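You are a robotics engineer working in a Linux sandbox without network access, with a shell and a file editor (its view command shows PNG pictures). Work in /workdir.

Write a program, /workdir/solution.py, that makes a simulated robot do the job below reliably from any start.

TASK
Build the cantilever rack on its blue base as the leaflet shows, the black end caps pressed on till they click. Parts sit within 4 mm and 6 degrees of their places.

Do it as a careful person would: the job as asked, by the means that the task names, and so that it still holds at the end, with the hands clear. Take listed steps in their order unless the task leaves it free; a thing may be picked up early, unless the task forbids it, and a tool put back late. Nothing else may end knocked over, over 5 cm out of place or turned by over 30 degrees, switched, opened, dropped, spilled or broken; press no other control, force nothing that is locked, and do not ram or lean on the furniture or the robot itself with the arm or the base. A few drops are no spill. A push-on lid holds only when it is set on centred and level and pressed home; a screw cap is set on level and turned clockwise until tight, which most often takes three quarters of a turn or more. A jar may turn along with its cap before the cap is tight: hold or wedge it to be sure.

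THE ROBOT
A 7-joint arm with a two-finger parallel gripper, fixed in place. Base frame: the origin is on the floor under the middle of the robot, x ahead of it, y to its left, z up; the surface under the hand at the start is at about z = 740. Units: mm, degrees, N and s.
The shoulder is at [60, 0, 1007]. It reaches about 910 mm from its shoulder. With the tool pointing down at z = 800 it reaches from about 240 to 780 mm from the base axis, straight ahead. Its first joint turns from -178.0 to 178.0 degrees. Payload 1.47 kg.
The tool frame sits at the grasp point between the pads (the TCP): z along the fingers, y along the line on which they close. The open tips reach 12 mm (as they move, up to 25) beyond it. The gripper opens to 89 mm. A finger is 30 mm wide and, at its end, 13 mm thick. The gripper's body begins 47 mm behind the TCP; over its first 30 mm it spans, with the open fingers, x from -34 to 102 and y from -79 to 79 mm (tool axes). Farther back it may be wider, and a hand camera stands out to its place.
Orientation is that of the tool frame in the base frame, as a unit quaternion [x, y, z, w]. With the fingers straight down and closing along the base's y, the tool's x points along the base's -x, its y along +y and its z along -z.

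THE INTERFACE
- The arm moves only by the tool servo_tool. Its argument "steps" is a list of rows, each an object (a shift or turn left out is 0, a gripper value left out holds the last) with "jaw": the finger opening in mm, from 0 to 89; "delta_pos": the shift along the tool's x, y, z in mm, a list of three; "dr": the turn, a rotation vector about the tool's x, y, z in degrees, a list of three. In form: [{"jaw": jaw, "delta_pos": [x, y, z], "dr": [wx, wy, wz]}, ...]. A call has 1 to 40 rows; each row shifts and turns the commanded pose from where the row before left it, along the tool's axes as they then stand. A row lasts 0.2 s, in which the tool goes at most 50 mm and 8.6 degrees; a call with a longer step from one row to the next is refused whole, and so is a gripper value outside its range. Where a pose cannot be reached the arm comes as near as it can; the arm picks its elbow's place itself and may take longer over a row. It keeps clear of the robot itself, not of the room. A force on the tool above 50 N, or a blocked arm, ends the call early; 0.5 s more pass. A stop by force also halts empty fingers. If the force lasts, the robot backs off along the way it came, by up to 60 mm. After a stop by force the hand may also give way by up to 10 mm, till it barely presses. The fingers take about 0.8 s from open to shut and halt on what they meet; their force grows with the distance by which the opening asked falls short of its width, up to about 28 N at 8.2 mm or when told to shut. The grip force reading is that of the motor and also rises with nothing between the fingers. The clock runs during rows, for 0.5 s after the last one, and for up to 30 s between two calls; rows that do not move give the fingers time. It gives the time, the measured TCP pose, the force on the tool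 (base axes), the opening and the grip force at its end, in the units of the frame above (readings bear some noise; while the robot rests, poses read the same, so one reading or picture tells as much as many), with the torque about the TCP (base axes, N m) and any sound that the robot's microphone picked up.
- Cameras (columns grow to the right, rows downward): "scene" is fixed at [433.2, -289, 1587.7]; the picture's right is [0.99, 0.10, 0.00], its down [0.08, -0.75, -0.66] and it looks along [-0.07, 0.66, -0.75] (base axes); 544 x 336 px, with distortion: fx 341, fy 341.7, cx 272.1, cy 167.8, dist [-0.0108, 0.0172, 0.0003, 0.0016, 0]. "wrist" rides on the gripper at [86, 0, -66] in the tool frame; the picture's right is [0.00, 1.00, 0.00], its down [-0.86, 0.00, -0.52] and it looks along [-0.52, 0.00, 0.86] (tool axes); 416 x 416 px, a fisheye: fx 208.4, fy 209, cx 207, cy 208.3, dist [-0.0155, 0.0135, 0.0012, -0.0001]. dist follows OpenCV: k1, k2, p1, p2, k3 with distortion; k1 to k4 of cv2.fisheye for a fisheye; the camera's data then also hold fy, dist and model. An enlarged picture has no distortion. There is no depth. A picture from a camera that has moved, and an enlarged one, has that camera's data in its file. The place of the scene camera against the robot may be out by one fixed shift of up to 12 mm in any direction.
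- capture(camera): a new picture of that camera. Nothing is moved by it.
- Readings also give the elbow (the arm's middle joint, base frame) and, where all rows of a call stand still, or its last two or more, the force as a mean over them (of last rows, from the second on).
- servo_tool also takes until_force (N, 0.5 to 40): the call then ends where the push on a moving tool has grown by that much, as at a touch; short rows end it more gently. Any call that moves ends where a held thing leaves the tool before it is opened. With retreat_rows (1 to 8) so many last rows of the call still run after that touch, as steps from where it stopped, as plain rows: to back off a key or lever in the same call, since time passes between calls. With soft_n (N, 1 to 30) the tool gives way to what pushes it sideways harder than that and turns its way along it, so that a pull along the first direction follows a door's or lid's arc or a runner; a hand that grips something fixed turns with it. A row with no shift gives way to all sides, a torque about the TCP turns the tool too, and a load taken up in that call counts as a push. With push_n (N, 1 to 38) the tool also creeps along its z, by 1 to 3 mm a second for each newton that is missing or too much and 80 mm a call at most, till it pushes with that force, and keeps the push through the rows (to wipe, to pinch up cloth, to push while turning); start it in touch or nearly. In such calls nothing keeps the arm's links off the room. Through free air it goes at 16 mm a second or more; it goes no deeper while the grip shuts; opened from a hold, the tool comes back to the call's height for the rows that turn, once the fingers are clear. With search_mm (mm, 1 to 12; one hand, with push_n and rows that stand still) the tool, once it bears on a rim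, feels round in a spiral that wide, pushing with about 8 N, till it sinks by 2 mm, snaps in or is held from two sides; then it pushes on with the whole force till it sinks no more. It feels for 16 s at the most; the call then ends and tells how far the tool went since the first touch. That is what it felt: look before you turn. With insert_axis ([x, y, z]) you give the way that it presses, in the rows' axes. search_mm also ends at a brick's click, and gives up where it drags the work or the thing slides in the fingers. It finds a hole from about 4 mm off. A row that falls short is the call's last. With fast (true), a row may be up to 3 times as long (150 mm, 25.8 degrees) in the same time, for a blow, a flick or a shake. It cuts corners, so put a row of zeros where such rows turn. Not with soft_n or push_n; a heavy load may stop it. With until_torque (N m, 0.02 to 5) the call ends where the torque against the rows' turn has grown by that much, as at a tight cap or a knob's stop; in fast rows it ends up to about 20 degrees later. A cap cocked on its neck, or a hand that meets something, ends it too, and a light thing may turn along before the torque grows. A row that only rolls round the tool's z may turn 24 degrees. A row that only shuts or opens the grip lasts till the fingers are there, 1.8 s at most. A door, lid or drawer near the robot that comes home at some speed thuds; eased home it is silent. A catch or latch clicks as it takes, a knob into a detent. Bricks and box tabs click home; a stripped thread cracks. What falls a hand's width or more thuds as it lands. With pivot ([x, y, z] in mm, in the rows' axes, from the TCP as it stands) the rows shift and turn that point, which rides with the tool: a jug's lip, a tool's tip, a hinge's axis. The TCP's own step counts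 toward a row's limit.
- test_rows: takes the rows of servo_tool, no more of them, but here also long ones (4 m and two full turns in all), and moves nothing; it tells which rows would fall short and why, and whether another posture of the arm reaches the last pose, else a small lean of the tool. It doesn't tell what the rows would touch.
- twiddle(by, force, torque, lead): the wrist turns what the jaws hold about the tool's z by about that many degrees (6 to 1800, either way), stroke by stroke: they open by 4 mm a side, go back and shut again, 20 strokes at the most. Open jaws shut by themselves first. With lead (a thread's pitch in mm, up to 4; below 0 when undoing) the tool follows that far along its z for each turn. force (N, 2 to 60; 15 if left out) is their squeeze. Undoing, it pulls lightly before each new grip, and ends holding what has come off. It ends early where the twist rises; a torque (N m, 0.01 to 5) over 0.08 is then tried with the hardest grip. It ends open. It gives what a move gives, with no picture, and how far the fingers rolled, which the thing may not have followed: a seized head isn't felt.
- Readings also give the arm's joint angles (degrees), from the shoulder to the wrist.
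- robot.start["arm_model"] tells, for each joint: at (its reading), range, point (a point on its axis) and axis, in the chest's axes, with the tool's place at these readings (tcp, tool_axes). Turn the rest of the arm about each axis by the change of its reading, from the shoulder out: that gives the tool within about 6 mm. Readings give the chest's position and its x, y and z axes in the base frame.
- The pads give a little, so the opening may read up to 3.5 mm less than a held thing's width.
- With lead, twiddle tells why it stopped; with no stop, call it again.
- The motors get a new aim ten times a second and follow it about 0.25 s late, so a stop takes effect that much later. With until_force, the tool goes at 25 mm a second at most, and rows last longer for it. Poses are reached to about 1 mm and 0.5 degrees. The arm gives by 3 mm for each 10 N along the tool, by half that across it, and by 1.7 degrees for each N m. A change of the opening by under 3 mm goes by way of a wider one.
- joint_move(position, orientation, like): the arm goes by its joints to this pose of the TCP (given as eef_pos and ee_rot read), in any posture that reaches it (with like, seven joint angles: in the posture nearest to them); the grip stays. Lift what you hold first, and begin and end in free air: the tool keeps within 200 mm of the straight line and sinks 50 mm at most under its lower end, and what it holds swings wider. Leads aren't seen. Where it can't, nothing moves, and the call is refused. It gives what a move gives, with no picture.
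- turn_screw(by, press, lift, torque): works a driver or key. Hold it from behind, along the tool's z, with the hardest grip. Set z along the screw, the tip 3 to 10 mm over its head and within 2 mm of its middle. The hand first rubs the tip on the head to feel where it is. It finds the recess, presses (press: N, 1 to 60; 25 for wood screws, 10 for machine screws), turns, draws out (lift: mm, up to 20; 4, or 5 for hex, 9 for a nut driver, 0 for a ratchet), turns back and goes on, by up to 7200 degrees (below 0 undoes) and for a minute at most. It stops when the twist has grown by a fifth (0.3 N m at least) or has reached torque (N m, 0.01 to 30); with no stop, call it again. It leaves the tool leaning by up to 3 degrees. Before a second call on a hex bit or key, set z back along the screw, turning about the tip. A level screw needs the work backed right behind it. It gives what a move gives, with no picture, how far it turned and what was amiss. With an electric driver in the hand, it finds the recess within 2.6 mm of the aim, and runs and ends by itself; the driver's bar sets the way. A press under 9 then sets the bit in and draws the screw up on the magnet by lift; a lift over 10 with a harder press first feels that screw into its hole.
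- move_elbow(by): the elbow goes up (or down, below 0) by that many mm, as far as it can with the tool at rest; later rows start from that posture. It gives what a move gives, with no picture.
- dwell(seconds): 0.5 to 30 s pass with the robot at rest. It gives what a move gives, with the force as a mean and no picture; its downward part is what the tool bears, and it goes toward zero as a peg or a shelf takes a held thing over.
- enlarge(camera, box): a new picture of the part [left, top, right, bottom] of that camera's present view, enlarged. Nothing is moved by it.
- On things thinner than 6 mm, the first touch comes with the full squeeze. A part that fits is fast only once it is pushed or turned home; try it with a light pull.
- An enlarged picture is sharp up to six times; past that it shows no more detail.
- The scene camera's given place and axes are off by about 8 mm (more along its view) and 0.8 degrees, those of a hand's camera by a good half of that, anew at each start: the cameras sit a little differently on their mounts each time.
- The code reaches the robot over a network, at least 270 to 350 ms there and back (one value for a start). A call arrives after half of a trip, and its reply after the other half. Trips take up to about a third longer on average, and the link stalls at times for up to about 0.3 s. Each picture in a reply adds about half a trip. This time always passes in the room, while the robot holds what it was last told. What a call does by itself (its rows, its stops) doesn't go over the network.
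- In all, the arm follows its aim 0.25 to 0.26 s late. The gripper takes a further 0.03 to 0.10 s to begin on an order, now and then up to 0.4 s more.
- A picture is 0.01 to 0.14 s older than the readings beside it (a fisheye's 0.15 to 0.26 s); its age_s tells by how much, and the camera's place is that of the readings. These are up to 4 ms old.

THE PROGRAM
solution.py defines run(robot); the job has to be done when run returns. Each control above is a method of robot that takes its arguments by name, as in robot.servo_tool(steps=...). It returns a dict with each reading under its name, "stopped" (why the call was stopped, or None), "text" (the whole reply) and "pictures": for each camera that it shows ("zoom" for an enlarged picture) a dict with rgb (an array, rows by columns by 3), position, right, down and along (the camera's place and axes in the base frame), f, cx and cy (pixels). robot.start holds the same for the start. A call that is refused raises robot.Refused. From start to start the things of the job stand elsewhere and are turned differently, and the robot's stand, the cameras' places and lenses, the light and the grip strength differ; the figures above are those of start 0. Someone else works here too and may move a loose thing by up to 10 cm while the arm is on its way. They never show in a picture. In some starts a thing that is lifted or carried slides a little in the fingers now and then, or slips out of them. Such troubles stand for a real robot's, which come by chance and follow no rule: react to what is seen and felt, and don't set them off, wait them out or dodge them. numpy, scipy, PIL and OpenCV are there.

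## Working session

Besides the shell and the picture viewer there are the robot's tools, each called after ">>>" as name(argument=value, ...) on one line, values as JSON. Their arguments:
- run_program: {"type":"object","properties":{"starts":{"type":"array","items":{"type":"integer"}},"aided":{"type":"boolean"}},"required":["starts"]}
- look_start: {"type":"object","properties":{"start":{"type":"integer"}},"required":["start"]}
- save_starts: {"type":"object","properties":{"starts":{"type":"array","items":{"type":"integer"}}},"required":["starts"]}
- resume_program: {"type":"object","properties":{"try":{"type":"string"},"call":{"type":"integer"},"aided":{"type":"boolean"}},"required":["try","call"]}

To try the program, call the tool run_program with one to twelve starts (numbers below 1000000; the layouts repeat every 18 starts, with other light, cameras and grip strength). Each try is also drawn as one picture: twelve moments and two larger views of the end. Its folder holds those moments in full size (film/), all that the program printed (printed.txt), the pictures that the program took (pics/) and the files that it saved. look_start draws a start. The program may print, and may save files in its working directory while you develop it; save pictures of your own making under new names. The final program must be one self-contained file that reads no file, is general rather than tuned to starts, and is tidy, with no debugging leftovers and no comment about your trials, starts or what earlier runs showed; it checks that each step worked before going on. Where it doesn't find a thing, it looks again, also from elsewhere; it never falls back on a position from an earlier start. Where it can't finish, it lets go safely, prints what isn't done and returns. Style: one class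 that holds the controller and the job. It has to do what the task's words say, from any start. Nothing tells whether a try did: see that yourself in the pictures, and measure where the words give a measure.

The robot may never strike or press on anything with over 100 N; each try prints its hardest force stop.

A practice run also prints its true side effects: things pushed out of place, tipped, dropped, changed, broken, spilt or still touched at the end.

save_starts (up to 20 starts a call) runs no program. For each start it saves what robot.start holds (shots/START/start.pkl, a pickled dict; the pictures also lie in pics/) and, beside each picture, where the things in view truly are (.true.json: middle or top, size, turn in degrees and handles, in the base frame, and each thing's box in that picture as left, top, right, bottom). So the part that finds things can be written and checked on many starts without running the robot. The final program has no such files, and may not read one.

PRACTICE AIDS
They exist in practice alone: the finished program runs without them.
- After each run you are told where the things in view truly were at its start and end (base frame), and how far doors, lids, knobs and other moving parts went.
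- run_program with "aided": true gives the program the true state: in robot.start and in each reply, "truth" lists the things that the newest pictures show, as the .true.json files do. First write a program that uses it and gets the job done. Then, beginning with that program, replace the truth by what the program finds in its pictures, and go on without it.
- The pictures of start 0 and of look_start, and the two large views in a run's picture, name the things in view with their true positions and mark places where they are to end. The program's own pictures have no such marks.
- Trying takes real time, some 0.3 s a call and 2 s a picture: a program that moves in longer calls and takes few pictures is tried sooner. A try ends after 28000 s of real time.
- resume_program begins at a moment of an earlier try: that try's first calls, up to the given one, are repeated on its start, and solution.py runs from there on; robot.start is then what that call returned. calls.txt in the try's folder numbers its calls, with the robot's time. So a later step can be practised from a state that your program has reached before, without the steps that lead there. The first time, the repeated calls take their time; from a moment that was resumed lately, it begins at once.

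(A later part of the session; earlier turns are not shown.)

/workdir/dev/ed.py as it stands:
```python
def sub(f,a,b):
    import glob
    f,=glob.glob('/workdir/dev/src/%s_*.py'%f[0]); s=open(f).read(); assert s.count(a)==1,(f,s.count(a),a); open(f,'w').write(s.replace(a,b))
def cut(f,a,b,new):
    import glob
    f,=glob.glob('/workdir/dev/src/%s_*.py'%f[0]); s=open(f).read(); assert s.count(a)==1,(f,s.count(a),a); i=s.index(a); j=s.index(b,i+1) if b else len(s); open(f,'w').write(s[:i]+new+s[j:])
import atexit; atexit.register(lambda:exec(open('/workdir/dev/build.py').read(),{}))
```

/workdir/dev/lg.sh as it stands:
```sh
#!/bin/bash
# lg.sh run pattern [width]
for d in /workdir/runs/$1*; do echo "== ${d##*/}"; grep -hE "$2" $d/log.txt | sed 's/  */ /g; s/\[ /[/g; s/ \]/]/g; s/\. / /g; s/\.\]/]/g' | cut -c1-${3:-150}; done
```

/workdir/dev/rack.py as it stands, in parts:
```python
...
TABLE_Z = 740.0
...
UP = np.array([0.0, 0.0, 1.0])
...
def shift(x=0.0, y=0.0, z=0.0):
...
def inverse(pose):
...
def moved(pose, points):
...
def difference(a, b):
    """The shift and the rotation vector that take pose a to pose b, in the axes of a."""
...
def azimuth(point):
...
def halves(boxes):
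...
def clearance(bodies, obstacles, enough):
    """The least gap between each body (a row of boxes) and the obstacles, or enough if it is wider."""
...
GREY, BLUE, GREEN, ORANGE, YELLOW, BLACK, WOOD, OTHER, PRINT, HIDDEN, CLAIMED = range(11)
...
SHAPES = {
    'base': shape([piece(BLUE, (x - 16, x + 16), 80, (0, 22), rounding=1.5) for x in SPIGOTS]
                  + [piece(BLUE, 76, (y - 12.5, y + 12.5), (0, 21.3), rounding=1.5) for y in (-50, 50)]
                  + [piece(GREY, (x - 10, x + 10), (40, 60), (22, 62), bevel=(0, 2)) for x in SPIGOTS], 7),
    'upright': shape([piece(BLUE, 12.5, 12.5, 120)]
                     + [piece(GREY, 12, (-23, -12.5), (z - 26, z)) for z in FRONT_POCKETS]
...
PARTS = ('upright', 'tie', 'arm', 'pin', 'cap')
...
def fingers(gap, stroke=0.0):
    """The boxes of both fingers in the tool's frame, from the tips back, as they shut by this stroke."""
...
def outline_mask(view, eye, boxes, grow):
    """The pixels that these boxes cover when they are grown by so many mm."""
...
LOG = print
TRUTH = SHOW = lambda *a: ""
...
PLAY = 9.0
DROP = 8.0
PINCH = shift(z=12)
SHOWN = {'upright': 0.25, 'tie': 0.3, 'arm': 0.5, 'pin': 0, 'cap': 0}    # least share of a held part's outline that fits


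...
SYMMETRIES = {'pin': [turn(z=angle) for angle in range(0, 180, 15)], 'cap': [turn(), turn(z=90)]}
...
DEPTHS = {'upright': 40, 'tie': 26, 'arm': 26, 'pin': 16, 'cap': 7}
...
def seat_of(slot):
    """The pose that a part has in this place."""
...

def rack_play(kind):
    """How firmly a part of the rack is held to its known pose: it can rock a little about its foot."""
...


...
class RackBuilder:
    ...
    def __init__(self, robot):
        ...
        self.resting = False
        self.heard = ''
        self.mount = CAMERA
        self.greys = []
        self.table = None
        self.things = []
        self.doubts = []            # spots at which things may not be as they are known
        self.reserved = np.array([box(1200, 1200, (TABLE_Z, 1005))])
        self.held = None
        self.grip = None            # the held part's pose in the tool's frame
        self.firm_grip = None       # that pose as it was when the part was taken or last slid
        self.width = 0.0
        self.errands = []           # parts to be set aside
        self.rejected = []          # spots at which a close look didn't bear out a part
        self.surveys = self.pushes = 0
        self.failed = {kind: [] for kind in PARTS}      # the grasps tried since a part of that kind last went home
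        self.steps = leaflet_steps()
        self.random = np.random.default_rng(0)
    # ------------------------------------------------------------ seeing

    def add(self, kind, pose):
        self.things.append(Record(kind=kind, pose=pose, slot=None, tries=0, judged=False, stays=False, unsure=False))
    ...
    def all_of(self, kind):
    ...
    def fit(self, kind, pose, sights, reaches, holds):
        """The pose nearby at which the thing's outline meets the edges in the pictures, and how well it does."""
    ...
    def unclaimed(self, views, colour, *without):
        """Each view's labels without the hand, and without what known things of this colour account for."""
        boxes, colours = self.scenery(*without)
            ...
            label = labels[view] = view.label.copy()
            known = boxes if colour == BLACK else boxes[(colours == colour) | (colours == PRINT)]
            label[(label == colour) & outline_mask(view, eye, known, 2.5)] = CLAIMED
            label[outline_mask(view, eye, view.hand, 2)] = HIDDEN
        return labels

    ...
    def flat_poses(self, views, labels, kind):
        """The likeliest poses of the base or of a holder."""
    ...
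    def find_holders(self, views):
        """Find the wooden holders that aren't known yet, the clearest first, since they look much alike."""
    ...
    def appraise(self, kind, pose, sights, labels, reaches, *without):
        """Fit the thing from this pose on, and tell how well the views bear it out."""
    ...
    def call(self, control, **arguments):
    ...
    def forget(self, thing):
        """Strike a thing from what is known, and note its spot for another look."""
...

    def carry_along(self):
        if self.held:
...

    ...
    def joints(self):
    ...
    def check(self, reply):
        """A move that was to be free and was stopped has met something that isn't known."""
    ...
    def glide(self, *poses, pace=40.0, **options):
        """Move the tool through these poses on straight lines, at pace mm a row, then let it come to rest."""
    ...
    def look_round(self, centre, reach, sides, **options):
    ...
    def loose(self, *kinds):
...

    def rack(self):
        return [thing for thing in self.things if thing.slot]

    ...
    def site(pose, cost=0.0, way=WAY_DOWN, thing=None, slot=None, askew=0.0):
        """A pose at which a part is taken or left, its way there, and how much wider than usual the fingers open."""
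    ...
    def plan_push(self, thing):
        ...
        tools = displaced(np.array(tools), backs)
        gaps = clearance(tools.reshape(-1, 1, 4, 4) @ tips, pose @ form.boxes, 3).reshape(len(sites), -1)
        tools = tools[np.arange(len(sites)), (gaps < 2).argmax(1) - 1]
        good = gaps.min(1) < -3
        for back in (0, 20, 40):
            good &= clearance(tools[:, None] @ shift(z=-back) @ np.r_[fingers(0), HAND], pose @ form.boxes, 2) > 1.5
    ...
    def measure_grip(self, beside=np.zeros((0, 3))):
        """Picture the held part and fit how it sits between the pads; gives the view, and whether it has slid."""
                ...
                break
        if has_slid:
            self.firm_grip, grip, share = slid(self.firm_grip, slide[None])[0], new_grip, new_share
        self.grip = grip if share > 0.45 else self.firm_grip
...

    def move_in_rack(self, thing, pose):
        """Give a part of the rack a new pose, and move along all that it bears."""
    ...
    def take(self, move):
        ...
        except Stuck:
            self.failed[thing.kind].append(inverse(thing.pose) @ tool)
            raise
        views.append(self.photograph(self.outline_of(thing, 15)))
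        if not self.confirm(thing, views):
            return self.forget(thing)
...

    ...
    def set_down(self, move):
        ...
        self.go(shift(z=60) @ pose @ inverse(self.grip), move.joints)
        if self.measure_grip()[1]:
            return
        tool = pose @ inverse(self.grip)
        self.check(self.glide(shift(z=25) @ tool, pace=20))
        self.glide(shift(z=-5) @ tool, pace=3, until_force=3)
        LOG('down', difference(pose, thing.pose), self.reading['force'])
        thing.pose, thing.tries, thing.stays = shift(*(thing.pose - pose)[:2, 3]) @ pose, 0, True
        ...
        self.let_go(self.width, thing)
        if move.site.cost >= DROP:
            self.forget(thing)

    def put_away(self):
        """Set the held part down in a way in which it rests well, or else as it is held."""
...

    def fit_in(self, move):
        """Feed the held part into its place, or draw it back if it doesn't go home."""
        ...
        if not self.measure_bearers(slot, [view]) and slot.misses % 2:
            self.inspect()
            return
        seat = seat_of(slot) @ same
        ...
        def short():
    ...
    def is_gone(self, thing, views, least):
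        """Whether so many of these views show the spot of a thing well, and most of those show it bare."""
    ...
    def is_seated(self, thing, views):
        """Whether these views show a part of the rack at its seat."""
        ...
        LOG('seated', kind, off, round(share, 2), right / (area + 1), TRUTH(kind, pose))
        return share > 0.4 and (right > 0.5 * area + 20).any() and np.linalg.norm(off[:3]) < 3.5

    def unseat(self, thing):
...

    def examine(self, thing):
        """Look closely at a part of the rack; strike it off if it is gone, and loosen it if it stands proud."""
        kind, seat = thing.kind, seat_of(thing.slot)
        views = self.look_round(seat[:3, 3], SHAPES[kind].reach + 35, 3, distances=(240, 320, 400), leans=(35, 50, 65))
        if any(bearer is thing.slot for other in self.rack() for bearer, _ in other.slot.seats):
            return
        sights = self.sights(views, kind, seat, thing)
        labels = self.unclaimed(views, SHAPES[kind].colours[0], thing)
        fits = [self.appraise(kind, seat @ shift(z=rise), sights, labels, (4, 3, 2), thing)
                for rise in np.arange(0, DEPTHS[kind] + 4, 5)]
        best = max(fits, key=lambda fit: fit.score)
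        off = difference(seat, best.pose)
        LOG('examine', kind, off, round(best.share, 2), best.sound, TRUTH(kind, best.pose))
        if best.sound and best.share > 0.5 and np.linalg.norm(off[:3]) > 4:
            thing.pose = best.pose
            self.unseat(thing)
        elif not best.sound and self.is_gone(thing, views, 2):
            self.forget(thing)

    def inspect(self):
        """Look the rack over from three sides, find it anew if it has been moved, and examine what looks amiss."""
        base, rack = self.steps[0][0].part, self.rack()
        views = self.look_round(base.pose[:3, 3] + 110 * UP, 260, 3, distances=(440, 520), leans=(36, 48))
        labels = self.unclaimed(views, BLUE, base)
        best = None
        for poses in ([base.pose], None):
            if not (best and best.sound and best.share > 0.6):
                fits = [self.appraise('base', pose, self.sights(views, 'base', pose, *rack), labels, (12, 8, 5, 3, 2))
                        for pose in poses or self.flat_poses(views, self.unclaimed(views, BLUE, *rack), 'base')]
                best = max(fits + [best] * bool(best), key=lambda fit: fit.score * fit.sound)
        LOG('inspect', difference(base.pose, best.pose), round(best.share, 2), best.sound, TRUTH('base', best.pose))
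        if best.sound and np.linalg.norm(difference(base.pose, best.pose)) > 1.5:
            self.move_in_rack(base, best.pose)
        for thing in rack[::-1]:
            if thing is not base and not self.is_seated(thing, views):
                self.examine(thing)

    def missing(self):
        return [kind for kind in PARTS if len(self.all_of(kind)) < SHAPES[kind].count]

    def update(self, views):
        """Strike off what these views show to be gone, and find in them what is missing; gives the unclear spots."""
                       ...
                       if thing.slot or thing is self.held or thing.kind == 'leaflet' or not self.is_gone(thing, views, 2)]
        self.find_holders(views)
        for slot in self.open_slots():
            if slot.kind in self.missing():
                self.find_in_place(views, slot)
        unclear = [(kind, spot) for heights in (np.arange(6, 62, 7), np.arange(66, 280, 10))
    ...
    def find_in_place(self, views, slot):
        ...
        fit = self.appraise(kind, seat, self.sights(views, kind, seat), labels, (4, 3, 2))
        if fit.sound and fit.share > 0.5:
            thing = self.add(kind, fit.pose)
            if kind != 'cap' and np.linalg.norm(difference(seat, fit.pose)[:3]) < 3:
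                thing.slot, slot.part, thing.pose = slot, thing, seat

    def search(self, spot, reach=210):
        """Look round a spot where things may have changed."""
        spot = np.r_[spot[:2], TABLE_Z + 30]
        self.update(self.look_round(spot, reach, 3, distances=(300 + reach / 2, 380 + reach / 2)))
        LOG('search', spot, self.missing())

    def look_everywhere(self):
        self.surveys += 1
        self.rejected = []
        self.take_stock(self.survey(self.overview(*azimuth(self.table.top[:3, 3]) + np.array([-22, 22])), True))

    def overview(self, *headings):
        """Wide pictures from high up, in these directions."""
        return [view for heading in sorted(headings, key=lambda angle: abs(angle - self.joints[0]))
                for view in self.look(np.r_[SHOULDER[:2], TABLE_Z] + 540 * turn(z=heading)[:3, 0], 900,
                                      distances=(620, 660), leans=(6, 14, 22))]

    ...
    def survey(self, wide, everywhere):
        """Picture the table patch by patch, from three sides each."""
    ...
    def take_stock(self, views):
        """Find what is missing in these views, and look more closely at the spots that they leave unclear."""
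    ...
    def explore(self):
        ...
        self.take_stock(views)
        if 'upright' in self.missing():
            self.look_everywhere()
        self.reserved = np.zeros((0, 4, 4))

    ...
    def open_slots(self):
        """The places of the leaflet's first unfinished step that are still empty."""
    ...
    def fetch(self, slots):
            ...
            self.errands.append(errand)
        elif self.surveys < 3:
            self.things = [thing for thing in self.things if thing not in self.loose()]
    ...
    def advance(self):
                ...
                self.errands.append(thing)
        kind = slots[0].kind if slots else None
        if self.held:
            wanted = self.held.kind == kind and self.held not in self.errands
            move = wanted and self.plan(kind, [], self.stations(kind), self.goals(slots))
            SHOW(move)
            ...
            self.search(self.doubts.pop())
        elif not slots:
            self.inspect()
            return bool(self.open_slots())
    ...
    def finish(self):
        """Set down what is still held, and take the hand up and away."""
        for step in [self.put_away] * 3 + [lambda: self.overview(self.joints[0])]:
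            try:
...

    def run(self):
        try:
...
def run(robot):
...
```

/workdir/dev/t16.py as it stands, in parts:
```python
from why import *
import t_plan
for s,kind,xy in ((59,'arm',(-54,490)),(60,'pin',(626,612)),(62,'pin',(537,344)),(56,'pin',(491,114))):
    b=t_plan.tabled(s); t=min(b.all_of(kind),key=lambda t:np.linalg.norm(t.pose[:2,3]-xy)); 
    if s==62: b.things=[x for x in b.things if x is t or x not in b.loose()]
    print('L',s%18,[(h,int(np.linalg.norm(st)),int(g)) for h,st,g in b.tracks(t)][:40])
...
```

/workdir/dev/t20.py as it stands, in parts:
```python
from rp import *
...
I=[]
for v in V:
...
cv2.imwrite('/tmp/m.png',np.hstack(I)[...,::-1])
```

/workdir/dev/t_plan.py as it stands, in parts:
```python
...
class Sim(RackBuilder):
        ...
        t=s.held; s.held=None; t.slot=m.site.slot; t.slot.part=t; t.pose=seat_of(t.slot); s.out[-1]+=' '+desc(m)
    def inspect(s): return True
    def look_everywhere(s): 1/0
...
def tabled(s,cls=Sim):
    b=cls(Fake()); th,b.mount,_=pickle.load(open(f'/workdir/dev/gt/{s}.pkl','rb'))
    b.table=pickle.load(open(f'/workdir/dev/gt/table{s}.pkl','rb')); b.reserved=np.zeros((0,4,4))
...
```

```bash
cd /workdir/dev; export OMP_NUM_THREADS=1 OPENBLAS_NUM_THREADS=1; cat > /tmp/e.py <<'E'
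import sys; sys.path.insert(0,'/workdir/dev')
from ed import *
# leaflet hides things
sub('g',"""            known = boxes if colour == BLACK else boxes[(colours == colour) | (colours == PRINT)]
            label[(label == colour) & outline_mask(view, eye, known, 2.5)] = CLAIMED
""","""            known = boxes if colour == BLACK else boxes[colours == colour]
            label[(label == colour) & outline_mask(view, eye, known, 2.5)] = CLAIMED
            label[outline_mask(view, eye, boxes[colours == PRINT], 2.5)] = CLAIMED
""")
sub('g',"without the hand, and without what known things of this colour account for.","without the hand and the leaflet, and without what known things of this colour explain.")
# push
sub('i',"""        gaps = clearance(tools.reshape(-1, 1, 4, 4) @ tips, pose @ form.boxes, 3).reshape(len(sites), -1)
        tools = tools[np.arange(len(sites)), (gaps < 2).argmax(1) - 1]
        good = gaps.min(1) < -3
""","""        size = halves(form.boxes[0])
        core = pose @ form.boxes[:1] @ np.diag(np.r_[(size - size.min() + 0.5) / size, 1])
        good = clearance((tools[:, :, None] @ tips).reshape(len(sites), -1, 4, 4), core, 0) < -1.5
        gaps = clearance(tools.reshape(-1, 1, 4, 4) @ tips, pose @ form.boxes, 3).reshape(len(sites), -1)
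        tools = tools[np.arange(len(sites)), (gaps < 2).argmax(1) - 1]
""")
# neighbours
sub('j',"""        self.failed[thing.kind].append(inverse(thing.pose) @ tool)
        try:
            self.glide(tool @""","""        self.failed[thing.kind].append(inverse(thing.pose) @ tool)
        self.doubt_near(np.concatenate([thing.pose @ SHAPES[thing.kind].boxes, tool @ fingers(move.width + PLAY)]), 3, thing)
        try:
            self.glide(tool @""")
sub('h',"    def carry_along(self):",'''    def doubt_near(self, boxes, reach, *without):
        """Note the loose parts within reach of these boxes for another look, since they may be disturbed."""
        self.doubts += [thing.pose[:3, 3].copy() for thing in self.loose() if thing not in without
                        and clearance((thing.pose @ SHAPES[thing.kind].boxes)[None], boxes, reach)[0] < reach]

    def carry_along(self):''')
cut('k',"    def search(self","    def overview",'''    def search(self, spot, reach=210):
        """Look round a spot where things may have changed, and find anew the loose part that was there."""
        views = self.look_round(np.r_[spot[:2], TABLE_Z + max(30, (spot[2] - TABLE_Z) / 2)], reach, 3,
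                                distances=(300 + reach / 2, 380 + reach / 2))
        stale = [thing for thing in self.loose() if np.linalg.norm(thing.pose[:3, 3] - spot) < 5 and len(views) > 1]
        self.things = [thing for thing in self.things if thing not in stale]
        self.update(views)
        LOG('search', spot, self.missing())

    def look_everywhere(self):
        self.surveys += 1
        self.rejected = []
        self.take_stock(self.survey(self.overview(*azimuth(self.table.top[:3, 3]) + np.array([-22, 22])), True))
        self.unfound = self.shortfall()

''')
sub('k',"    def update(self, views):",'''    def shortfall(self):
        return sum(SHAPES[kind].count - len(self.all_of(kind)) for kind in PARTS)

    def update(self, views):''')
sub('k',"""        self.find_holders(views)
        return unclear
""","""        self.find_holders(views)
        self.adopt()
        return unclear
""")
cut('k',"        if fit.sound and fit.share > 0.5:\n            thing = self.add","    def search(",'''        if fit.sound and fit.share > 0.5:
            self.add(kind, fit.pose)

    def adopt(self):
        """Count as fitted the loose parts that are seen to sit in the open places. A cap has to be heard."""
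        for slot in self.open_slots():
            for thing in self.loose(slot.kind):
                if slot.kind != 'cap' and not slot.part and misfit(slot, thing.pose) < 3.5:
                    thing.slot, slot.part, thing.pose = slot, thing, seat_of(slot)

''')
sub('e',"def rack_play(kind):",'''def misfit(slot, pose):
    """How far a part at this pose is off its seat at the most, however it is turned where that makes no difference."""
    points = SHAPES[slot.kind].corners * ((0, 0, 1) if slot.kind in SYMMETRIES else 1)
    return np.linalg.norm(moved(pose - seat_of(slot), points), axis=1).max()


def rack_play(kind):''')
sub('e',"SHOWN = {'upright': 0.25, 'tie': 0.3, 'arm': 0.5, 'pin': 0, 'cap': 0}    # least share of a held part's outline that fits\n","""
# The least share of a part's outline that fits a picture, where the part is held and where it sits in the rack.
SHOWN = {'upright': 0.25, 'tie': 0.3, 'arm': 0.5, 'pin': 0, 'cap': 0}
SEATED = {'upright': 0.45, 'tie': 0.55, 'arm': 0.65, 'pin': 0.4, 'cap': 0.4}
""")
sub('k',"return share > 0.4 and (right","return share > SEATED[kind] and (right")
cut('k',"    def examine(self","    def missing(",'''    def examine(self, thing):
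        """Look closely at a part of the rack that bears no other; loosen it or strike it off if it is out of place."""
        kind, seat = thing.kind, seat_of(thing.slot)
        if any(bearer is thing.slot for other in self.rack() for bearer, _ in other.slot.seats):
            return
        self.empty_hand()
        views = self.look_round(seat[:3, 3], SHAPES[kind].reach + 35, 3, distances=(240, 320, 400), leans=(35, 50, 65))
        sights = self.sights(views, kind, seat, thing)
        labels = self.unclaimed(views, SHAPES[kind].colours[0], thing)
        fits = [self.appraise(kind, seat @ shift(z=rise), sights, labels, (4, 3, 2), thing)
                for rise in np.arange(0, DEPTHS[kind] + 4, 5)]
        best = max(fits, key=lambda fit: fit.score)
        off = difference(seat, best.pose)
        LOG('examine', kind, off, round(best.share, 2), best.sound, TRUTH(kind, best.pose))
        if best.sound and best.share > max(SEATED[kind], 0.5):
            if np.linalg.norm(off[:3]) > 3.7 or misfit(thing.slot, best.pose) > 7:
                thing.pose = best.pose
                self.unseat(thing)
        elif self.is_gone(thing, views, 2) if kind in SYMMETRIES else len(views) > 1 and best.share < 0.45:
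            self.forget(thing)

    def inspect(self, things):
        """Look the rack over, find it anew if it has been moved, and examine those of these parts that look amiss."""
        base, rack = self.steps[0][0].part, self.rack()
        views = self.look_round(base.pose[:3, 3] + 110 * UP, 260, 3, distances=(440, 520), leans=(36, 48))
        labels = self.unclaimed(views, BLUE, base)
        best = None
        for poses in ([base.pose], None):
            if not (best and best.sound and best.share > 0.6):
                fits = [self.appraise('base', pose, self.sights(views, 'base', pose, *rack), labels, (12, 8, 5, 3, 2))
                        for pose in poses or self.flat_poses(views, self.unclaimed(views, BLUE, *rack), 'base')]
                best = max(fits + [best] * bool(best), key=lambda fit: fit.score * fit.sound)
        LOG('inspect', difference(base.pose, best.pose), round(best.share, 2), best.sound, TRUTH('base', best.pose))
        change = np.linalg.norm(difference(base.pose, best.pose)) * best.sound
        if change > 1.5:
            self.move_in_rack(base, best.pose)
        if change > 6:
            self.doubt_near(base.pose @ SHAPES['base'].boxes, 10)
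            for thing in self.loose():
                thing.judged = False
        for thing in things[::-1]:
            if thing is not base and not self.is_seated(thing, views):
                self.examine(thing)

''')
sub('j',"            self.inspect()\n","            self.inspect([bearer.part for bearer, _ in slot.seats])\n")
sub('k',"            self.inspect()\n","            self.inspect(self.rack())\n")
sub('k',"""    def rack(self):""" if 0 else "        if 'upright' in self.missing():\n            self.look_everywhere()\n","        if self.shortfall():\n            self.look_everywhere()\n")
sub('i',"return [thing for thing in self.things if thing.slot]","return [slot.part for step in self.steps for slot in step if slot.part]")
sub('f',"self.surveys = self.pushes = 0\n","self.surveys = self.pushes = 0\n        self.unfound = 0            # how many parts the last look over the whole table left missing\n")
sub('k',"elif self.surveys < 3:","elif self.surveys < 6:")
sub('k',"""        elif not slots:
""","""        elif self.shortfall() > self.unfound and self.surveys < 4:
            self.look_everywhere()
        elif not slots:
""")
sub('k',"        kind = slots[0].kind if slots else None\n","        kind = slots[0].kind if slots else None\n        self.unfound = min(self.unfound, self.shortfall())\n")
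sub('k',"self.held not in self.errands\n","self.held not in self.errands and not self.held.unsure\n")
cut('k',"        for step in [self.put_away] * 3","    def run(self)",'''        for step in (self.empty_hand, lambda: self.overview(self.joints[0])):
            try:
                step()
            except (Stuck, self.robot.Refused) as trouble:
                print(f'Trouble: {trouble}.')

''')
sub('j',"    def fit_in(self",'''    def empty_hand(self):
        for _ in range(5):
            if self.held:
                self.put_away()

    def fit_in(self''')
sub('j',"""        if self.measure_grip()[1]:
            return
        tool = pose @ inverse(self.grip)
        self.check(self.glide(shift(z=25) @ tool, pace=20))
        self.glide(shift(z=-5) @ tool, pace=3, until_force=3)
""","""        was_unsure = thing.unsure
        if self.measure_grip()[1] or (was_unsure and not thing.unsure):
            return
        tool = pose @ inverse(self.grip)
        if not self.glide(shift(z=25) @ tool, pace=20, until_force=10)['stopped']:
            self.glide(shift(z=-5 - 25 * thing.unsure) @ tool, pace=3, until_force=3)
""")
sub('j',"if move.site.cost >= DROP:","if move.site.cost >= DROP or thing.unsure:")
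sub('j',"        if has_slid:\n            slot.misses -= 1","        if has_slid or thing.unsure:\n            slot.misses -= 1")
cut('j',"        self.heard = ''\n        for force",None,'''        self.heard = ''
        slack = 4.5 if kind == 'upright' else 2
        for force in (7, 12, 18):
            reply = self.glide(shift(*down * (short() + 11)) @ self.tool, pace=4, until_force=force)
            LOG('in', difference(seat, self.held.pose), self.reading['force'], str(reply['stopped'])[:18], self.heard)
            before = short()
            if before > slack and reply['stopped'] and 'snap' not in self.heard:
                self.call('servo_tool', steps=[{}] * 3, push_n=12, search_mm=4 if before > DEPTHS[kind] - 6 else 2,
                          insert_axis=axis)
                LOG('felt', difference(seat, self.held.pose), self.reading['force'], str(self.reading['stopped'])[:70], self.heard)
            if kind == 'cap' and 'snap' in self.heard:
                return True
            if not reply['stopped'] or short() < -7:
                return False
            if kind != 'cap' and short() < slack:
                return True
            if short() > max(before - 3, 4.5):
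                return kind == 'upright' and short() < 20
        return kind != 'cap' and short() < 3.5
''')
E
python3 /tmp/e.py; sed -i 's/def inspect(s): return True/def inspect(s,*a): return True/' t_plan.py; python3 t20.py;  python3 t16.py | grep push; ./lg.sh "021_start15[23]" "STUCK|ODD|REFUSED|search|stock|errand|UNSEAT|examine|inspect|SLID|END" 130
```

```text
3 ['pin'] [('pin', array([618., 612., 746.])), ('pin', array([564., 738., 788.])), ('pin', array([642., 618., 746.])), ('pin', array([450., 684., 788.])), ('pin', array([498., 744., 760.])), ('pin', array([540., 714., 836.])), ('pin', array([ 588.,  522., 1016.])), ('pin', array([462., 654., 996.])), ('pin', array([486., 672., 946.])), ('pin', array([ 642.,  438., 1016.]))] ['pin']
[201 306] 276.4
[211 306] 276.4
[185 299] 275.3
push (array([-59.09,  10.42,   0.  ]), np.float64(0.976315821640353), np.float64(-1.641787552995324), array([ 0.18, -0.05, -0.98]), array([64.04,  8.29, 26.05])) 2.021730661392212
push None 1.3126306533813477
push (array([-60.,   0.,   0.]), np.float64(0.7616891036587462), np.float64(-0.41696338018804946), array([-0.,  0., -1.]), array([34.17, 11.26, 20.12])) 1.2856545448303223
push (array([-19.28,  22.98,   0.  ]), np.float64(3.138938721630234), np.float64(2.4723375423174305), array([ 0.07,  0.21, -0.98]), array([ 22.96, -35.74,  20.16])) 1.4138331413269043
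== 021_start152
90 108s search [528 342 770] []
90 108s stock [] [('cap', array([713., 100., 749]), ''), ('cap', array([367., -35., 749]), '')]
90 112s errand arm [554.4 378.6 755.1]
109 172s search [525.4 371.7 770] []
109 173s errand arm [688.3 598.4 750.8]
132 200s STUCK the arm slipped out of the fingers
141 208s search [467.7 -264.1 770] []
141 210s errand pin [537 343.3 747.5]
162 255s search [504.2 379.9 770] []
172 271s STUCK the fingers met something on their way to the arm
215 325s search [446.1 340.9 770] []
215 326s errand pin [447.1 339.3 748.1]
234 353s search [478.2 344.4 770] []
234 353s errand pin [473 342.9 748.2]
253 376s search [411.4 341.1 770] []
253 376s errand pin [415.9 335.7 748.5]
272 398s search [427.9 393.5 770] []
405 549s grip tie SLID [0.7 -0.6 -2.2 0.9] 0.57 0.77 0.74 T[0.6 0.2 -1.3] tilt 90/90 G[-17 -14 25]
429 574s REFUSED 429 joint_move it found no way there; nothing moved [15 12 1 90 15 54 -83]
460 624s grip arm SLID [-0.9 -0.4 2.3 -0.9] 0.61 0.84 0.77 T[-0.5 -1.3 0.7] tilt 1/0 G[11 1 34]
719 932s inspect [0.7 -0.5 0.3 -0 -0 0.2] 0.56 True T[-0.2 0.9 0.6] tilt 0/0
722 940s grip arm SLID [-1.5 -0.4 0.4 4.1] 0.36 0.65 0.82 T[0.9 -1.5 0] tilt 0/0 G[-28 14 33]
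821 1051s examine pin [-0.1 -1.5 -2.5 0.6 -0.4 -9] 0.73 True T[-0.9 0.2 0.2] tilt 1/1
836 1073s STUCK there is no free way
890 1147s search [712.8 99.9 770] []
909 1162s search [713.3 99.5 770] ['cap']
941 1200s inspect [1 -0.3 0 -0 0 0.1] 0.59 True T[-0 0.7 0.4] tilt 0/0
956 1219s inspect [0.9 -0.5 0.4 -0 -0 0.1] 0.57 True T[-0.1 0.8 0.7] tilt 0/0
960 1225s grip cap SLID [0.3 -0.3 1.6 4] 0.51 0.75 0.83 
966 1241s ODD {'heard': 'snap'}
1072 1319s stock [] [('cap', array([562., 139., 1005]), ''), ('cap', array([713., 100., 748]), '')]
1090 1332s search [713.3 99.7 770] []
1108 1345s search [713.2 99.8 770] ['cap']
1209 1416s stock [] [('cap', array([562., 139., 1005]), ''), ('cap', array([713., 100., 749]), '')]
1228 1430s search [713.4 99.8 770] []
1252 1465s ODD {'heard': 'snap'}
1267 1475s inspect [0.9 -0.4 -0 -0 0 0.1] 0.59 True T[-0.1 0.7 0.3] tilt 0/0
1276 1482s examine pin [0.8 -0.4 -1.9 0.7 -0.3 -34.5] 0.42 True T[-0.5 -0.5 -0.5] tilt 1/1
1276 1482s END []
== 021_start153
99 136s stock [] [('cap', array([607., 335., 749]), ''), ('cap', array([399., 88., 749]), '')]
169 228s ODD {'stops so far': '1, the hardest at 50 N'}
170 229s ODD {'stops so far': '1, the hardest at 50 N'}
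170 229s STUCK the upright slipped out of the fingers
171 230s ODD {'stops so far': '1, the hardest at 50 N'}
172 230s ODD {'stops so far': '1, the hardest at 50 N'}
174 232s ODD {'stops so far': '1, the hardest at 50 N'}
175 232s ODD {'stops so far': '1, the hardest at 50 N'}
177 234s ODD {'stops so far': '1, the hardest at 50 N'}
178 235s ODD {'stops so far': '1, the hardest at 50 N'}
179 236s search [706.6 -42.3 770] []
180 238s ODD {'stops so far': '1, the hardest at 50 N'}
181 239s ODD {'stops so far': '1, the hardest at 50 N'}
182 239s ODD {'stops so far': '1, the hardest at 50 N'}
184 241s ODD {'stops so far': '1, the hardest at 50 N'}
185 241s ODD {'stops so far': '1, the hardest at 50 N'}
187 243s ODD {'stops so far': '1, the hardest at 50 N'}
188 244s ODD {'stops so far': '1, the hardest at 50 N'}
189 245s ODD {'stops so far': '1, the hardest at 50 N'}
191 247s ODD {'stops so far': '1, the hardest at 50 N'}
192 247s ODD {'stops so far': '1, the hardest at 50 N'}
194 249s ODD {'stops so far': '1, the hardest at 50 N'}
195 250s ODD {'stops so far': '1, the hardest at 50 N'}
196 251s ODD {'stops so far': '1, the hardest at 50 N'}
197 252s ODD {'stops so far': '1, the hardest at 50 N'}
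198 254s ODD {'stops so far': '1, the hardest at 50 N'}
199 255s ODD {'stops so far': '1, the hardest at 50 N'}
201 260s ODD {'stops so far': '1, the hardest at 50 N'}
202 261s ODD {'stops so far': '1, the hardest at 50 N'}
203 263s ODD {'stops so far': '1, the hardest at 50 N'}
204 263s ODD {'stops so far': '1, the hardest at 50 N'}
206 269s ODD {'stops so far': '1, the hardest at 50 N'}
207 270s ODD {'stops so far': '1, the hardest at 50 N'}
209 272s ODD {'stops so far': '1, the hardest at 50 N'}
210 274s ODD {'stops so far': '1, the hardest at 50 N'}
211 274s ODD {'stops so far': '1, the hardest at 50 N'}
213 277s ODD {'stops so far': '1, the hardest at 50 N'}
214 278s ODD {'stops so far': '1, the hardest at 50 N'}
215 280s inspect [-18.7 -160 -0.4 0 0 -21] 0.03 False T?
216 281s ODD {'stops so far': '1, the hardest at 50 N'}
217 282s ODD {'stops so far': '1, the hardest at 50 N'}
219 286s ODD {'stops so far': '1, the hardest at 50 N'}
220 287s ODD {'stops so far': '1, the hardest at 50 N'}
221 289s ODD {'stops so far': '1, the hardest at 50 N'}
222 290s ODD {'stops so far': '1, the hardest at 50 N'}
224 293s ODD {'stops so far': '1, the hardest at 50 N'}
225 294s ODD {'stops so far': '1, the hardest at 50 N'}
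226 295s examine upright [0.2 0.4 28.5 -0.4 0.7 -6.9] 0.06 False T[0.7 0.4 28.7] tilt 1/0
227 298s ODD {'stops so far': '1, the hardest at 50 N'}
228 299s ODD {'stops so far': '1, the hardest at 50 N'}
230 302s ODD {'stops so far': '1, the hardest at 50 N'}
231 302s ODD {'stops so far': '1, the hardest at 50 N'}
232 303s ODD {'stops so far': '1, the hardest at 50 N'}
233 315s ODD {'stops so far': '1, the hardest at 50 N'}
234 316s ODD {'stops so far': '1, the hardest at 50 N'}
235 317s ODD {'stops so far': '1, the hardest at 50 N'}
236 317s ODD {'stops so far': '1, the hardest at 50 N'}
238 319s ODD {'stops so far': '1, the hardest at 50 N'}
239 321s ODD {'stops so far': '1, the hardest at 50 N'}
240 322s ODD {'stops so far': '1, the hardest at 50 N'}
241 322s ODD {'stops so far': '1, the hardest at 50 N'}
243 324s ODD {'stops so far': '1, the hardest at 50 N'}
244 325s ODD {'stops so far': '1, the hardest at 50 N'}
246 328s ODD {'stops so far': '1, the hardest at 50 N'}
247 329s ODD {'stops so far': '1, the hardest at 50 N'}
248 330s ODD {'stops so far': '1, the hardest at 50 N'}
249 332s ODD {'stops so far': '1, the hardest at 50 N'}
250 333s ODD {'stops so far': '1, the hardest at 50 N'}
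251 334s ODD {'stops so far': '1, the hardest at 50 N'}
253 340s ODD {'stops so far': '1, the hardest at 50 N'}
254 341s ODD {'stops so far': '1, the hardest at 50 N'}
255 343s ODD {'stops so far': '1, the hardest at 50 N'}
256 344s ODD {'stops so far': '1, the hardest at 50 N'}
258 347s ODD {'stops so far': '1, the hardest at 50 N'}
259 348s ODD {'stops so far': '1, the hardest at 50 N'}
260 352s ODD {'stops so far': '1, the hardest at 50 N'}
261 354s ODD {'stops so far': '1, the hardest at 50 N'}
262 354s ODD {'stops so far': '1, the hardest at 50 N'}
263 355s ODD {'stops so far': '1, the hardest at 50 N'}
265 357s ODD {'stops so far': '1, the hardest at 50 N'}
266 358s ODD {'stops so far': '1, the hardest at 50 N'}
267 359s ODD {'stops so far': '1, the hardest at 50 N'}
268 359s ODD {'stops so far': '1, the hardest at 50 N'}
269 360s ODD {'stops so far': '1, the hardest at 50 N'}
271 361s ODD {'stops so far': '1, the hardest at 50 N'}
272 362s ODD {'stops so far': '1, the hardest at 50 N'}
273 362s ODD {'stops so far': '1, the hardest at 50 N'}
275 365s ODD {'stops so far': '1, the hardest at 50 N'}
276 365s ODD {'stops so far': '1, the hardest at 50 N'}
277 366s ODD {'stops so far': '1, the hardest at 50 N'}
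278 367s ODD {'stops so far': '1, the hardest at 50 N'}
279 369s ODD {'stops so far': '1, the hardest at 50 N'}
280 369s ODD {'stops so far': '1, the hardest at 50 N'}
282 372s ODD {'stops so far': '1, the hardest at 50 N'}
283 373s ODD {'stops so far': '1, the hardest at 50 N'}
284 374s ODD {'stops so far': '1, the hardest at 50 N'}
285 375s ODD {'stops so far': '1, the hardest at 50 N'}
287 378s ODD {'stops so far': '1, the hardest at 50 N'}
288 380s ODD {'stops so far': '1, the hardest at 50 N'}
289 380s ODD {'stops so far': '1, the hardest at 50 N'}
290 383s ODD {'stops so far': '1, the hardest at 50 N'}
291 384s ODD {'stops so far': '1, the hardest at 50 N'}
292 384s ODD {'stops so far': '1, the hardest at 50 N'}
293 385s ODD {'stops so far': '1, the hardest at 50 N'}
295 387s ODD {'stops so far': '1, the hardest at 50 N'}
296 387s ODD {'stops so far': '1, the hardest at 50 N'}
297 388s ODD {'stops so far': '1, the hardest at 50 N'}
298 389s ODD {'stops so far': '1, the hardest at 50 N'}
300 390s ODD {'stops so far': '1, the hardest at 50 N'}
301 391s ODD {'stops so far': '1, the hardest at 50 N'}
303 395s ODD {'stops so far': '1, the hardest at 50 N'}
304 396s ODD {'stops so far': '1, the hardest at 50 N'}
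305 397s ODD {'stops so far': '1, the hardest at 50 N'}
306 399s ODD {'stops so far': '1, the hardest at 50 N'}
307 400s ODD {'stops so far': '1, the hardest at 50 N'}
308 401s ODD {'stops so far': '1, the hardest at 50 N'}
310 407s ODD {'stops so far': '1, the hardest at 50 N'}
311 408s ODD {'stops so far': '1, the hardest at 50 N'}
312 409s ODD {'stops so far': '1, the hardest at 50 N'}
313 410s ODD {'stops so far': '1, the hardest at 50 N'}
314 411s grip arm SLID [-1.7 0.3 6.6 5.4] 0.71 0.91 0.86 T[-0.2 -0.2 -0.5] tilt 6/6 G[-0 0 44]
315 412s ODD {'stops so far': '1, the hardest at 50 N'}
316 413s ODD {'stops so far': '1, the hardest at 50 N'}
318 416s ODD {'stops so far': '1, the hardest at 50 N'}
319 416s ODD {'stops so far': '1, the hardest at 50 N'}
320 417s ODD {'stops so far': '1, the hardest at 50 N'}
321 420s ODD {'stops so far': '1, the hardest at 50 N'}
322 421s ODD {'stops so far': '1, the hardest at 50 N'}
323 423s ODD {'stops so far': '1, the hardest at 50 N'}
324 423s ODD {'stops so far': '1, the hardest at 50 N'}
326 425s ODD {'stops so far': '1, the hardest at 50 N'}
327 427s ODD {'stops so far': '1, the hardest at 50 N'}
328 428s ODD {'stops so far': '1, the hardest at 50 N'}
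329 429s ODD {'stops so far': '1, the hardest at 50 N'}
331 431s ODD {'stops so far': '1, the hardest at 50 N'}
332 431s ODD {'stops so far': '1, the hardest at 50 N'}
334 434s ODD {'stops so far': '1, the hardest at 50 N'}
335 434s ODD {'stops so far': '1, the hardest at 50 N'}
336 435s ODD {'stops so far': '1, the hardest at 50 N'}
337 435s ODD {'stops so far': '1, the hardest at 50 N'}
338 436s ODD {'stops so far': '1, the hardest at 50 N'}
339 437s ODD {'stops so far': '1, the hardest at 50 N'}
340 439s ODD {'stops so far': '1, the hardest at 50 N'}
341 440s ODD {'stops so far': '1, the hardest at 50 N'}
343 443s ODD {'stops so far': '1, the hardest at 50 N'}
344 445s ODD {'stops so far': '1, the hardest at 50 N'}
345 446s ODD {'stops so far': '1, the hardest at 50 N'}
346 447s grip arm SLID [1 -0.1 1.9 -1.9] 0.64 0.91 0.83 T[-0.4 -0.7 0.3] tilt 18/18 G[37 1 33]
347 448s ODD {'stops so far': '1, the hardest at 50 N'}
348 449s ODD {'stops so far': '1, the hardest at 50 N'}
350 451s ODD {'stops so far': '1, the hardest at 50 N'}
351 453s ODD {'stops so far': '1, the hardest at 50 N'}
352 453s ODD {'stops so far': '1, the hardest at 50 N'}
353 454s ODD {'stops so far': '1, the hardest at 50 N'}
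354 455s ODD {'stops so far': '1, the hardest at 50 N'}
355 456s ODD {'stops so far': '1, the hardest at 50 N'}
356 457s ODD {'stops so far': '1, the hardest at 50 N'}
358 459s ODD {'stops so far': '1, the hardest at 50 N'}
359 459s ODD {'stops so far': '1, the hardest at 50 N'}
361 461s ODD {'stops so far': '1, the hardest at 50 N'}
362 462s ODD {'stops so far': '1, the hardest at 50 N'}
363 463s ODD {'stops so far': '1, the hardest at 50 N'}
364 464s ODD {'stops so far': '1, the hardest at 50 N'}
365 466s ODD {'stops so far': '1, the hardest at 50 N'}
366 466s ODD {'stops so far': '1, the hardest at 50 N'}
368 470s ODD {'stops so far': '1, the hardest at 50 N'}
369 471s ODD {'stops so far': '1, the hardest at 50 N'}
371 474s ODD {'stops so far': '1, the hardest at 50 N'}
372 475s ODD {'stops so far': '1, the hardest at 50 N'}
373 478s ODD {'stops so far': '1, the hardest at 50 N'}
374 480s ODD {'stops so far': '1, the hardest at 50 N'}
375 481s ODD {'stops so far': '1, the hardest at 50 N'}
376 481s ODD {'stops so far': '1, the hardest at 50 N'}
378 483s ODD {'stops so far': '1, the hardest at 50 N'}
379 485s ODD {'stops so far': '1, the hardest at 50 N'}
380 486s ODD {'stops so far': '1, the hardest at 50 N'}
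382 488s ODD {'stops so far': '1, the hardest at 50 N'}
383 488s ODD {'stops so far': '1, the hardest at 50 N'}
385 491s ODD {'stops so far': '1, the hardest at 50 N'}
386 492s ODD {'stops so far': '1, the hardest at 50 N'}
387 492s ODD {'stops so far': '1, the hardest at 50 N'}
388 494s ODD {'stops so far': '1, the hardest at 50 N'}
389 495s ODD {'stops so far': '1, the hardest at 50 N'}
390 496s ODD {'stops so far': '1, the hardest at 50 N'}
392 500s ODD {'stops so far': '1, the hardest at 50 N'}
393 501s ODD {'stops so far': '1, the hardest at 50 N'}
395 503s ODD {'stops so far': '1, the hardest at 50 N'}
396 504s ODD {'stops so far': '1, the hardest at 50 N'}
397 505s ODD {'stops so far': '1, the hardest at 50 N'}
398 508s ODD {'stops so far': '1, the hardest at 50 N'}
399 509s ODD {'stops so far': '1, the hardest at 50 N'}
400 511s ODD {'stops so far': '1, the hardest at 50 N'}
401 511s ODD {'stops so far': '1, the hardest at 50 N'}
403 513s ODD {'stops so far': '1, the hardest at 50 N'}
404 514s ODD {'stops so far': '1, the hardest at 50 N'}
405 515s ODD {'stops so far': '1, the hardest at 50 N'}
407 517s ODD {'stops so far': '1, the hardest at 50 N'}
408 518s ODD {'stops so far': '1, the hardest at 50 N'}
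410 521s ODD {'stops so far': '1, the hardest at 50 N'}
411 522s ODD {'stops so far': '1, the hardest at 50 N'}
412 523s ODD {'stops so far': '1, the hardest at 50 N'}
413 524s ODD {'stops so far': '1, the hardest at 50 N'}
414 525s ODD {'stops so far': '1, the hardest at 50 N'}
415 526s ODD {'stops so far': '1, the hardest at 50 N'}
417 529s ODD {'stops so far': '1, the hardest at 50 N'}
418 530s ODD {'stops so far': '1, the hardest at 50 N'}
420 533s ODD {'stops so far': '1, the hardest at 50 N'}
421 536s ODD {'stops so far': '1, the hardest at 50 N'}
422 538s ODD {'stops so far': '1, the hardest at 50 N'}
< truncated lines 259-320 >
...}
499 634s ODD {'stops so far': '1, the hardest at 50 N'}
500 635s ODD {'stops so far': '1, the hardest at 50 N'}
501 635s ODD {'stops so far': '1, the hardest at 50 N'}
502 636s ODD {'stops so far': '1, the hardest at 50 N'}
503 637s ODD {'stops so far': '1, the hardest at 50 N'}
504 638s ODD {'stops so far': '1, the hardest at 50 N'}
505 639s ODD {'stops so far': '1, the hardest at 50 N'}
507 641s ODD {'stops so far': '1, the hardest at 50 N'}
508 641s ODD {'stops so far': '1, the hardest at 50 N'}
509 642s ODD {'stops so far': '1, the hardest at 50 N'}
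511 644s ODD {'stops so far': '1, the hardest at 50 N'}
512 644s ODD {'stops so far': '1, the hardest at 50 N'}
513 645s ODD {'stops so far': '1, the hardest at 50 N'}
514 646s ODD {'stops so far': '1, the hardest at 50 N'}
515 648s ODD {'stops so far': '1, the hardest at 50 N'}
516 649s ODD {'stops so far': '1, the hardest at 50 N'}
518 652s ODD {'stops so far': '1, the hardest at 50 N'}
519 653s ODD {'stops so far': '1, the hardest at 50 N'}
520 654s ODD {'stops so far': '1, the hardest at 50 N'}
522 657s ODD {'stops so far': '1, the hardest at 50 N'}
523 658s ODD {'stops so far': '1, the hardest at 50 N'}
524 661s ODD {'stops so far': '1, the hardest at 50 N'}
525 662s ODD {'stops so far': '1, the hardest at 50 N'}
526 663s ODD {'stops so far': '1, the hardest at 50 N'}
527 663s ODD {'stops so far': '1, the hardest at 50 N'}
529 665s ODD {'stops so far': '1, the hardest at 50 N'}
530 666s ODD {'stops so far': '1, the hardest at 50 N'}
531 667s ODD {'stops so far': '1, the hardest at 50 N'}
532 667s ODD {'stops so far': '1, the hardest at 50 N'}
534 669s ODD {'stops so far': '1, the hardest at 50 N'}
535 670s ODD {'stops so far': '1, the hardest at 50 N'}
537 672s ODD {'stops so far': '1, the hardest at 50 N'}
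538 672s ODD {'stops so far': '1, the hardest at 50 N'}
539 673s ODD {'stops so far': '1, the hardest at 50 N'}
540 674s ODD {'stops so far': '1, the hardest at 50 N'}
541 675s ODD {'stops so far': '1, the hardest at 50 N'}
542 676s ODD {'stops so far': '1, the hardest at 50 N'}
543 677s ODD {'stops so far': '1, the hardest at 50 N'}
545 680s ODD {'stops so far': '1, the hardest at 50 N'}
546 681s ODD {'stops so far': '1, the hardest at 50 N'}
547 681s ODD {'stops so far': '1, the hardest at 50 N'}
549 683s ODD {'stops so far': '1, the hardest at 50 N'}
550 684s ODD {'stops so far': '1, the hardest at 50 N'}
551 685s ODD {'stops so far': '1, the hardest at 50 N'}
552 686s ODD {'stops so far': '1, the hardest at 50 N'}
553 688s ODD {'stops so far': '1, the hardest at 50 N'}
554 689s ODD {'stops so far': '1, the hardest at 50 N'}
555 689s ODD {'stops so far': '1, the hardest at 50 N'}
556 690s ODD {'stops so far': '1, the hardest at 50 N'}
558 692s ODD {'stops so far': '1, the hardest at 50 N'}
559 693s ODD {'stops so far': '1, the hardest at 50 N'}
560 693s ODD {'stops so far': '1, the hardest at 50 N'}
562 695s ODD {'stops so far': '1, the hardest at 50 N'}
563 695s ODD {'stops so far': '1, the hardest at 50 N'}
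565 698s ODD {'stops so far': '1, the hardest at 50 N'}
566 698s ODD {'stops so far': '1, the hardest at 50 N'}
567 699s ODD {'stops so far': '1, the hardest at 50 N'}
568 699s ODD {'stops so far': '1, the hardest at 50 N'}
569 701s ODD {'stops so far': '1, the hardest at 50 N'}
570 702s ODD {'stops so far': '1, the hardest at 50 N'}
571 702s ODD {'stops so far': '1, the hardest at 50 N'}
573 705s ODD {'stops so far': '1, the hardest at 50 N'}
574 706s ODD {'stops so far': '1, the hardest at 50 N'}
575 707s ODD {'stops so far': '1, the hardest at 50 N'}
577 710s ODD {'stops so far': '1, the hardest at 50 N'}
578 711s ODD {'stops so far': '1, the hardest at 50 N'}
579 713s ODD {'stops so far': '1, the hardest at 50 N'}
580 714s ODD {'stops so far': '1, the hardest at 50 N'}
581 715s ODD {'stops so far': '1, the hardest at 50 N'}
582 716s ODD {'stops so far': '1, the hardest at 50 N'}
584 718s ODD {'stops so far': '1, the hardest at 50 N'}
585 719s ODD {'stops so far': '1, the hardest at 50 N'}
586 720s ODD {'stops so far': '1, the hardest at 50 N'}
587 721s ODD {'stops so far': '1, the hardest at 50 N'}
589 723s ODD {'stops so far': '1, the hardest at 50 N'}
590 724s ODD {'stops so far': '1, the hardest at 50 N'}
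592 726s ODD {'stops so far': '1, the hardest at 50 N'}
593 727s ODD {'stops so far': '1, the hardest at 50 N'}
594 729s ODD {'stops so far': '1, the hardest at 50 N'}
595 729s ODD {'stops so far': '1, the hardest at 50 N'}
597 731s ODD {'stops so far': '1, the hardest at 50 N'}
598 731s ODD {'stops so far': '1, the hardest at 50 N'}
600 733s ODD {'stops so far': '1, the hardest at 50 N'}
601 734s ODD {'stops so far': '1, the hardest at 50 N'}
602 735s ODD {'stops so far': '1, the hardest at 50 N'}
604 737s ODD {'stops so far': '1, the hardest at 50 N'}
605 738s ODD {'stops so far': '1, the hardest at 50 N'}
606 739s ODD {'stops so far': '1, the hardest at 50 N'}
608 741s ODD {'stops so far': '1, the hardest at 50 N'}
609 742s ODD {'stops so far': '1, the hardest at 50 N'}
610 743s ODD {'stops so far': '1, the hardest at 50 N'}
611 745s ODD {'stops so far': '1, the hardest at 50 N'}
612 746s ODD {'stops so far': '1, the hardest at 50 N'}
613 747s ODD {'stops so far': '1, the hardest at 50 N'}
615 754s ODD {'stops so far': '1, the hardest at 50 N'}
616 754s ODD {'stops so far': '1, the hardest at 50 N'}
617 755s ODD {'stops so far': '1, the hardest at 50 N'}
619 758s ODD {'stops so far': '1, the hardest at 50 N'}
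620 760s ODD {'stops so far': '1, the hardest at 50 N'}
621 761s ODD {'stops so far': '1, the hardest at 50 N'}
622 761s ODD {'stops so far': '1, the hardest at 50 N'}
623 762s ODD {'stops so far': '1, the hardest at 50 N'}
624 763s ODD {'stops so far': '1, the hardest at 50 N'}
625 764s ODD {'stops so far': '1, the hardest at 50 N'}
627 766s ODD {'stops so far': '1, the hardest at 50 N'}
628 767s ODD {'stops so far': '1, the hardest at 50 N'}
629 767s ODD {'stops so far': '1, the hardest at 50 N'}
631 770s ODD {'stops so far': '1, the hardest at 50 N'}
632 770s ODD {'stops so far': '1, the hardest at 50 N'}
633 771s ODD {'stops so far': '1, the hardest at 50 N'}
634 772s ODD {'stops so far': '1, the hardest at 50 N'}
635 774s ODD {'stops so far': '1, the hardest at 50 N'}
636 775s ODD {'stops so far': '1, the hardest at 50 N'}
638 779s ODD {'stops so far': '1, the hardest at 50 N'}
639 781s ODD {'stops so far': '1, the hardest at 50 N'}
640 783s ODD {'stops so far': '1, the hardest at 50 N'}
641 784s ODD {'stops so far': '1, the hardest at 50 N'}
643 787s ODD {'stops so far': '1, the hardest at 50 N'}
644 787s ODD {'stops so far': '1, the hardest at 50 N'}
645 788s ODD {'stops so far': '1, the hardest at 50 N'}
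646 791s ODD {'stops so far': '1, the hardest at 50 N'}
647 792s ODD {'stops so far': '1, the hardest at 50 N'}
648 793s ODD {'stops so far': '1, the hardest at 50 N'}
649 793s ODD {'stops so far': '1, the hardest at 50 N'}
651 795s ODD {'stops so far': '1, the hardest at 50 N'}
652 797s ODD {'stops so far': '1, the hardest at 50 N'}
653 798s ODD {'stops so far': '1, the hardest at 50 N'}
654 798s ODD {'stops so far': '1, the hardest at 50 N'}
655 799s ODD {'stops so far': '1, the hardest at 50 N'}
657 801s ODD {'stops so far': '1, the hardest at 50 N'}
658 801s ODD {'stops so far': '1, the hardest at 50 N'}
660 804s ODD {'stops so far': '1, the hardest at 50 N'}
661 804s ODD {'stops so far': '1, the hardest at 50 N'}
662 805s ODD {'stops so far': '1, the hardest at 50 N'}
663 807s ODD {'stops so far': '1, the hardest at 50 N'}
664 808s ODD {'stops so far': '1, the hardest at 50 N'}
665 809s ODD {'stops so far': '1, the hardest at 50 N'}
667 813s ODD {'stops so far': '1, the hardest at 50 N'}
668 814s ODD {'stops so far': '1, the hardest at 50 N'}
669 816s ODD {'stops so far': '1, the hardest at 50 N'}
670 816s ODD {'stops so far': '1, the hardest at 50 N'}
672 819s ODD {'stops so far': '1, the hardest at 50 N'}
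673 822s ODD {'stops so far': '1, the hardest at 50 N'}
674 823s ODD {'stops so far': '1, the hardest at 50 N'}
675 824s ODD {'stops so far': '1, the hardest at 50 N'}
676 825s ODD {'stops so far': '1, the hardest at 50 N'}
677 826s ODD {'stops so far': '1, the hardest at 50 N'}
678 826s ODD {'stops so far': '1, the hardest at 50 N'}
680 829s ODD {'stops so far': '1, the hardest at 50 N'}
681 830s ODD {'stops so far': '1, the hardest at 50 N'}
683 833s ODD {'stops so far': '1, the hardest at 50 N'}
684 833s ODD {'stops so far': '1, the hardest at 50 N'}
685 834s ODD {'stops so far': '1, the hardest at 50 N'}
686 834s ODD {'stops so far': '1, the hardest at 50 N'}
687 835s ODD {'stops so far': '1, the hardest at 50 N'}
688 836s ODD {'stops so far': '1, the hardest at 50 N'}
689 838s ODD {'stops so far': '1, the hardest at 50 N'}
690 839s ODD {'stops so far': '1, the hardest at 50 N'}
692 844s ODD {'stops so far': '1, the hardest at 50 N'}
693 847s ODD {'stops so far': '1, the hardest at 50 N'}
694 848s ODD {'stops so far': '1, the hardest at 50 N'}
695 849s ODD {'stops so far': '1, the hardest at 50 N'}
697 853s ODD {'stops so far': '1, the hardest at 50 N'}
698 855s ODD {'stops so far': '1, the hardest at 50 N'}
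699 856s ODD {'stops so far': '1, the hardest at 50 N'}
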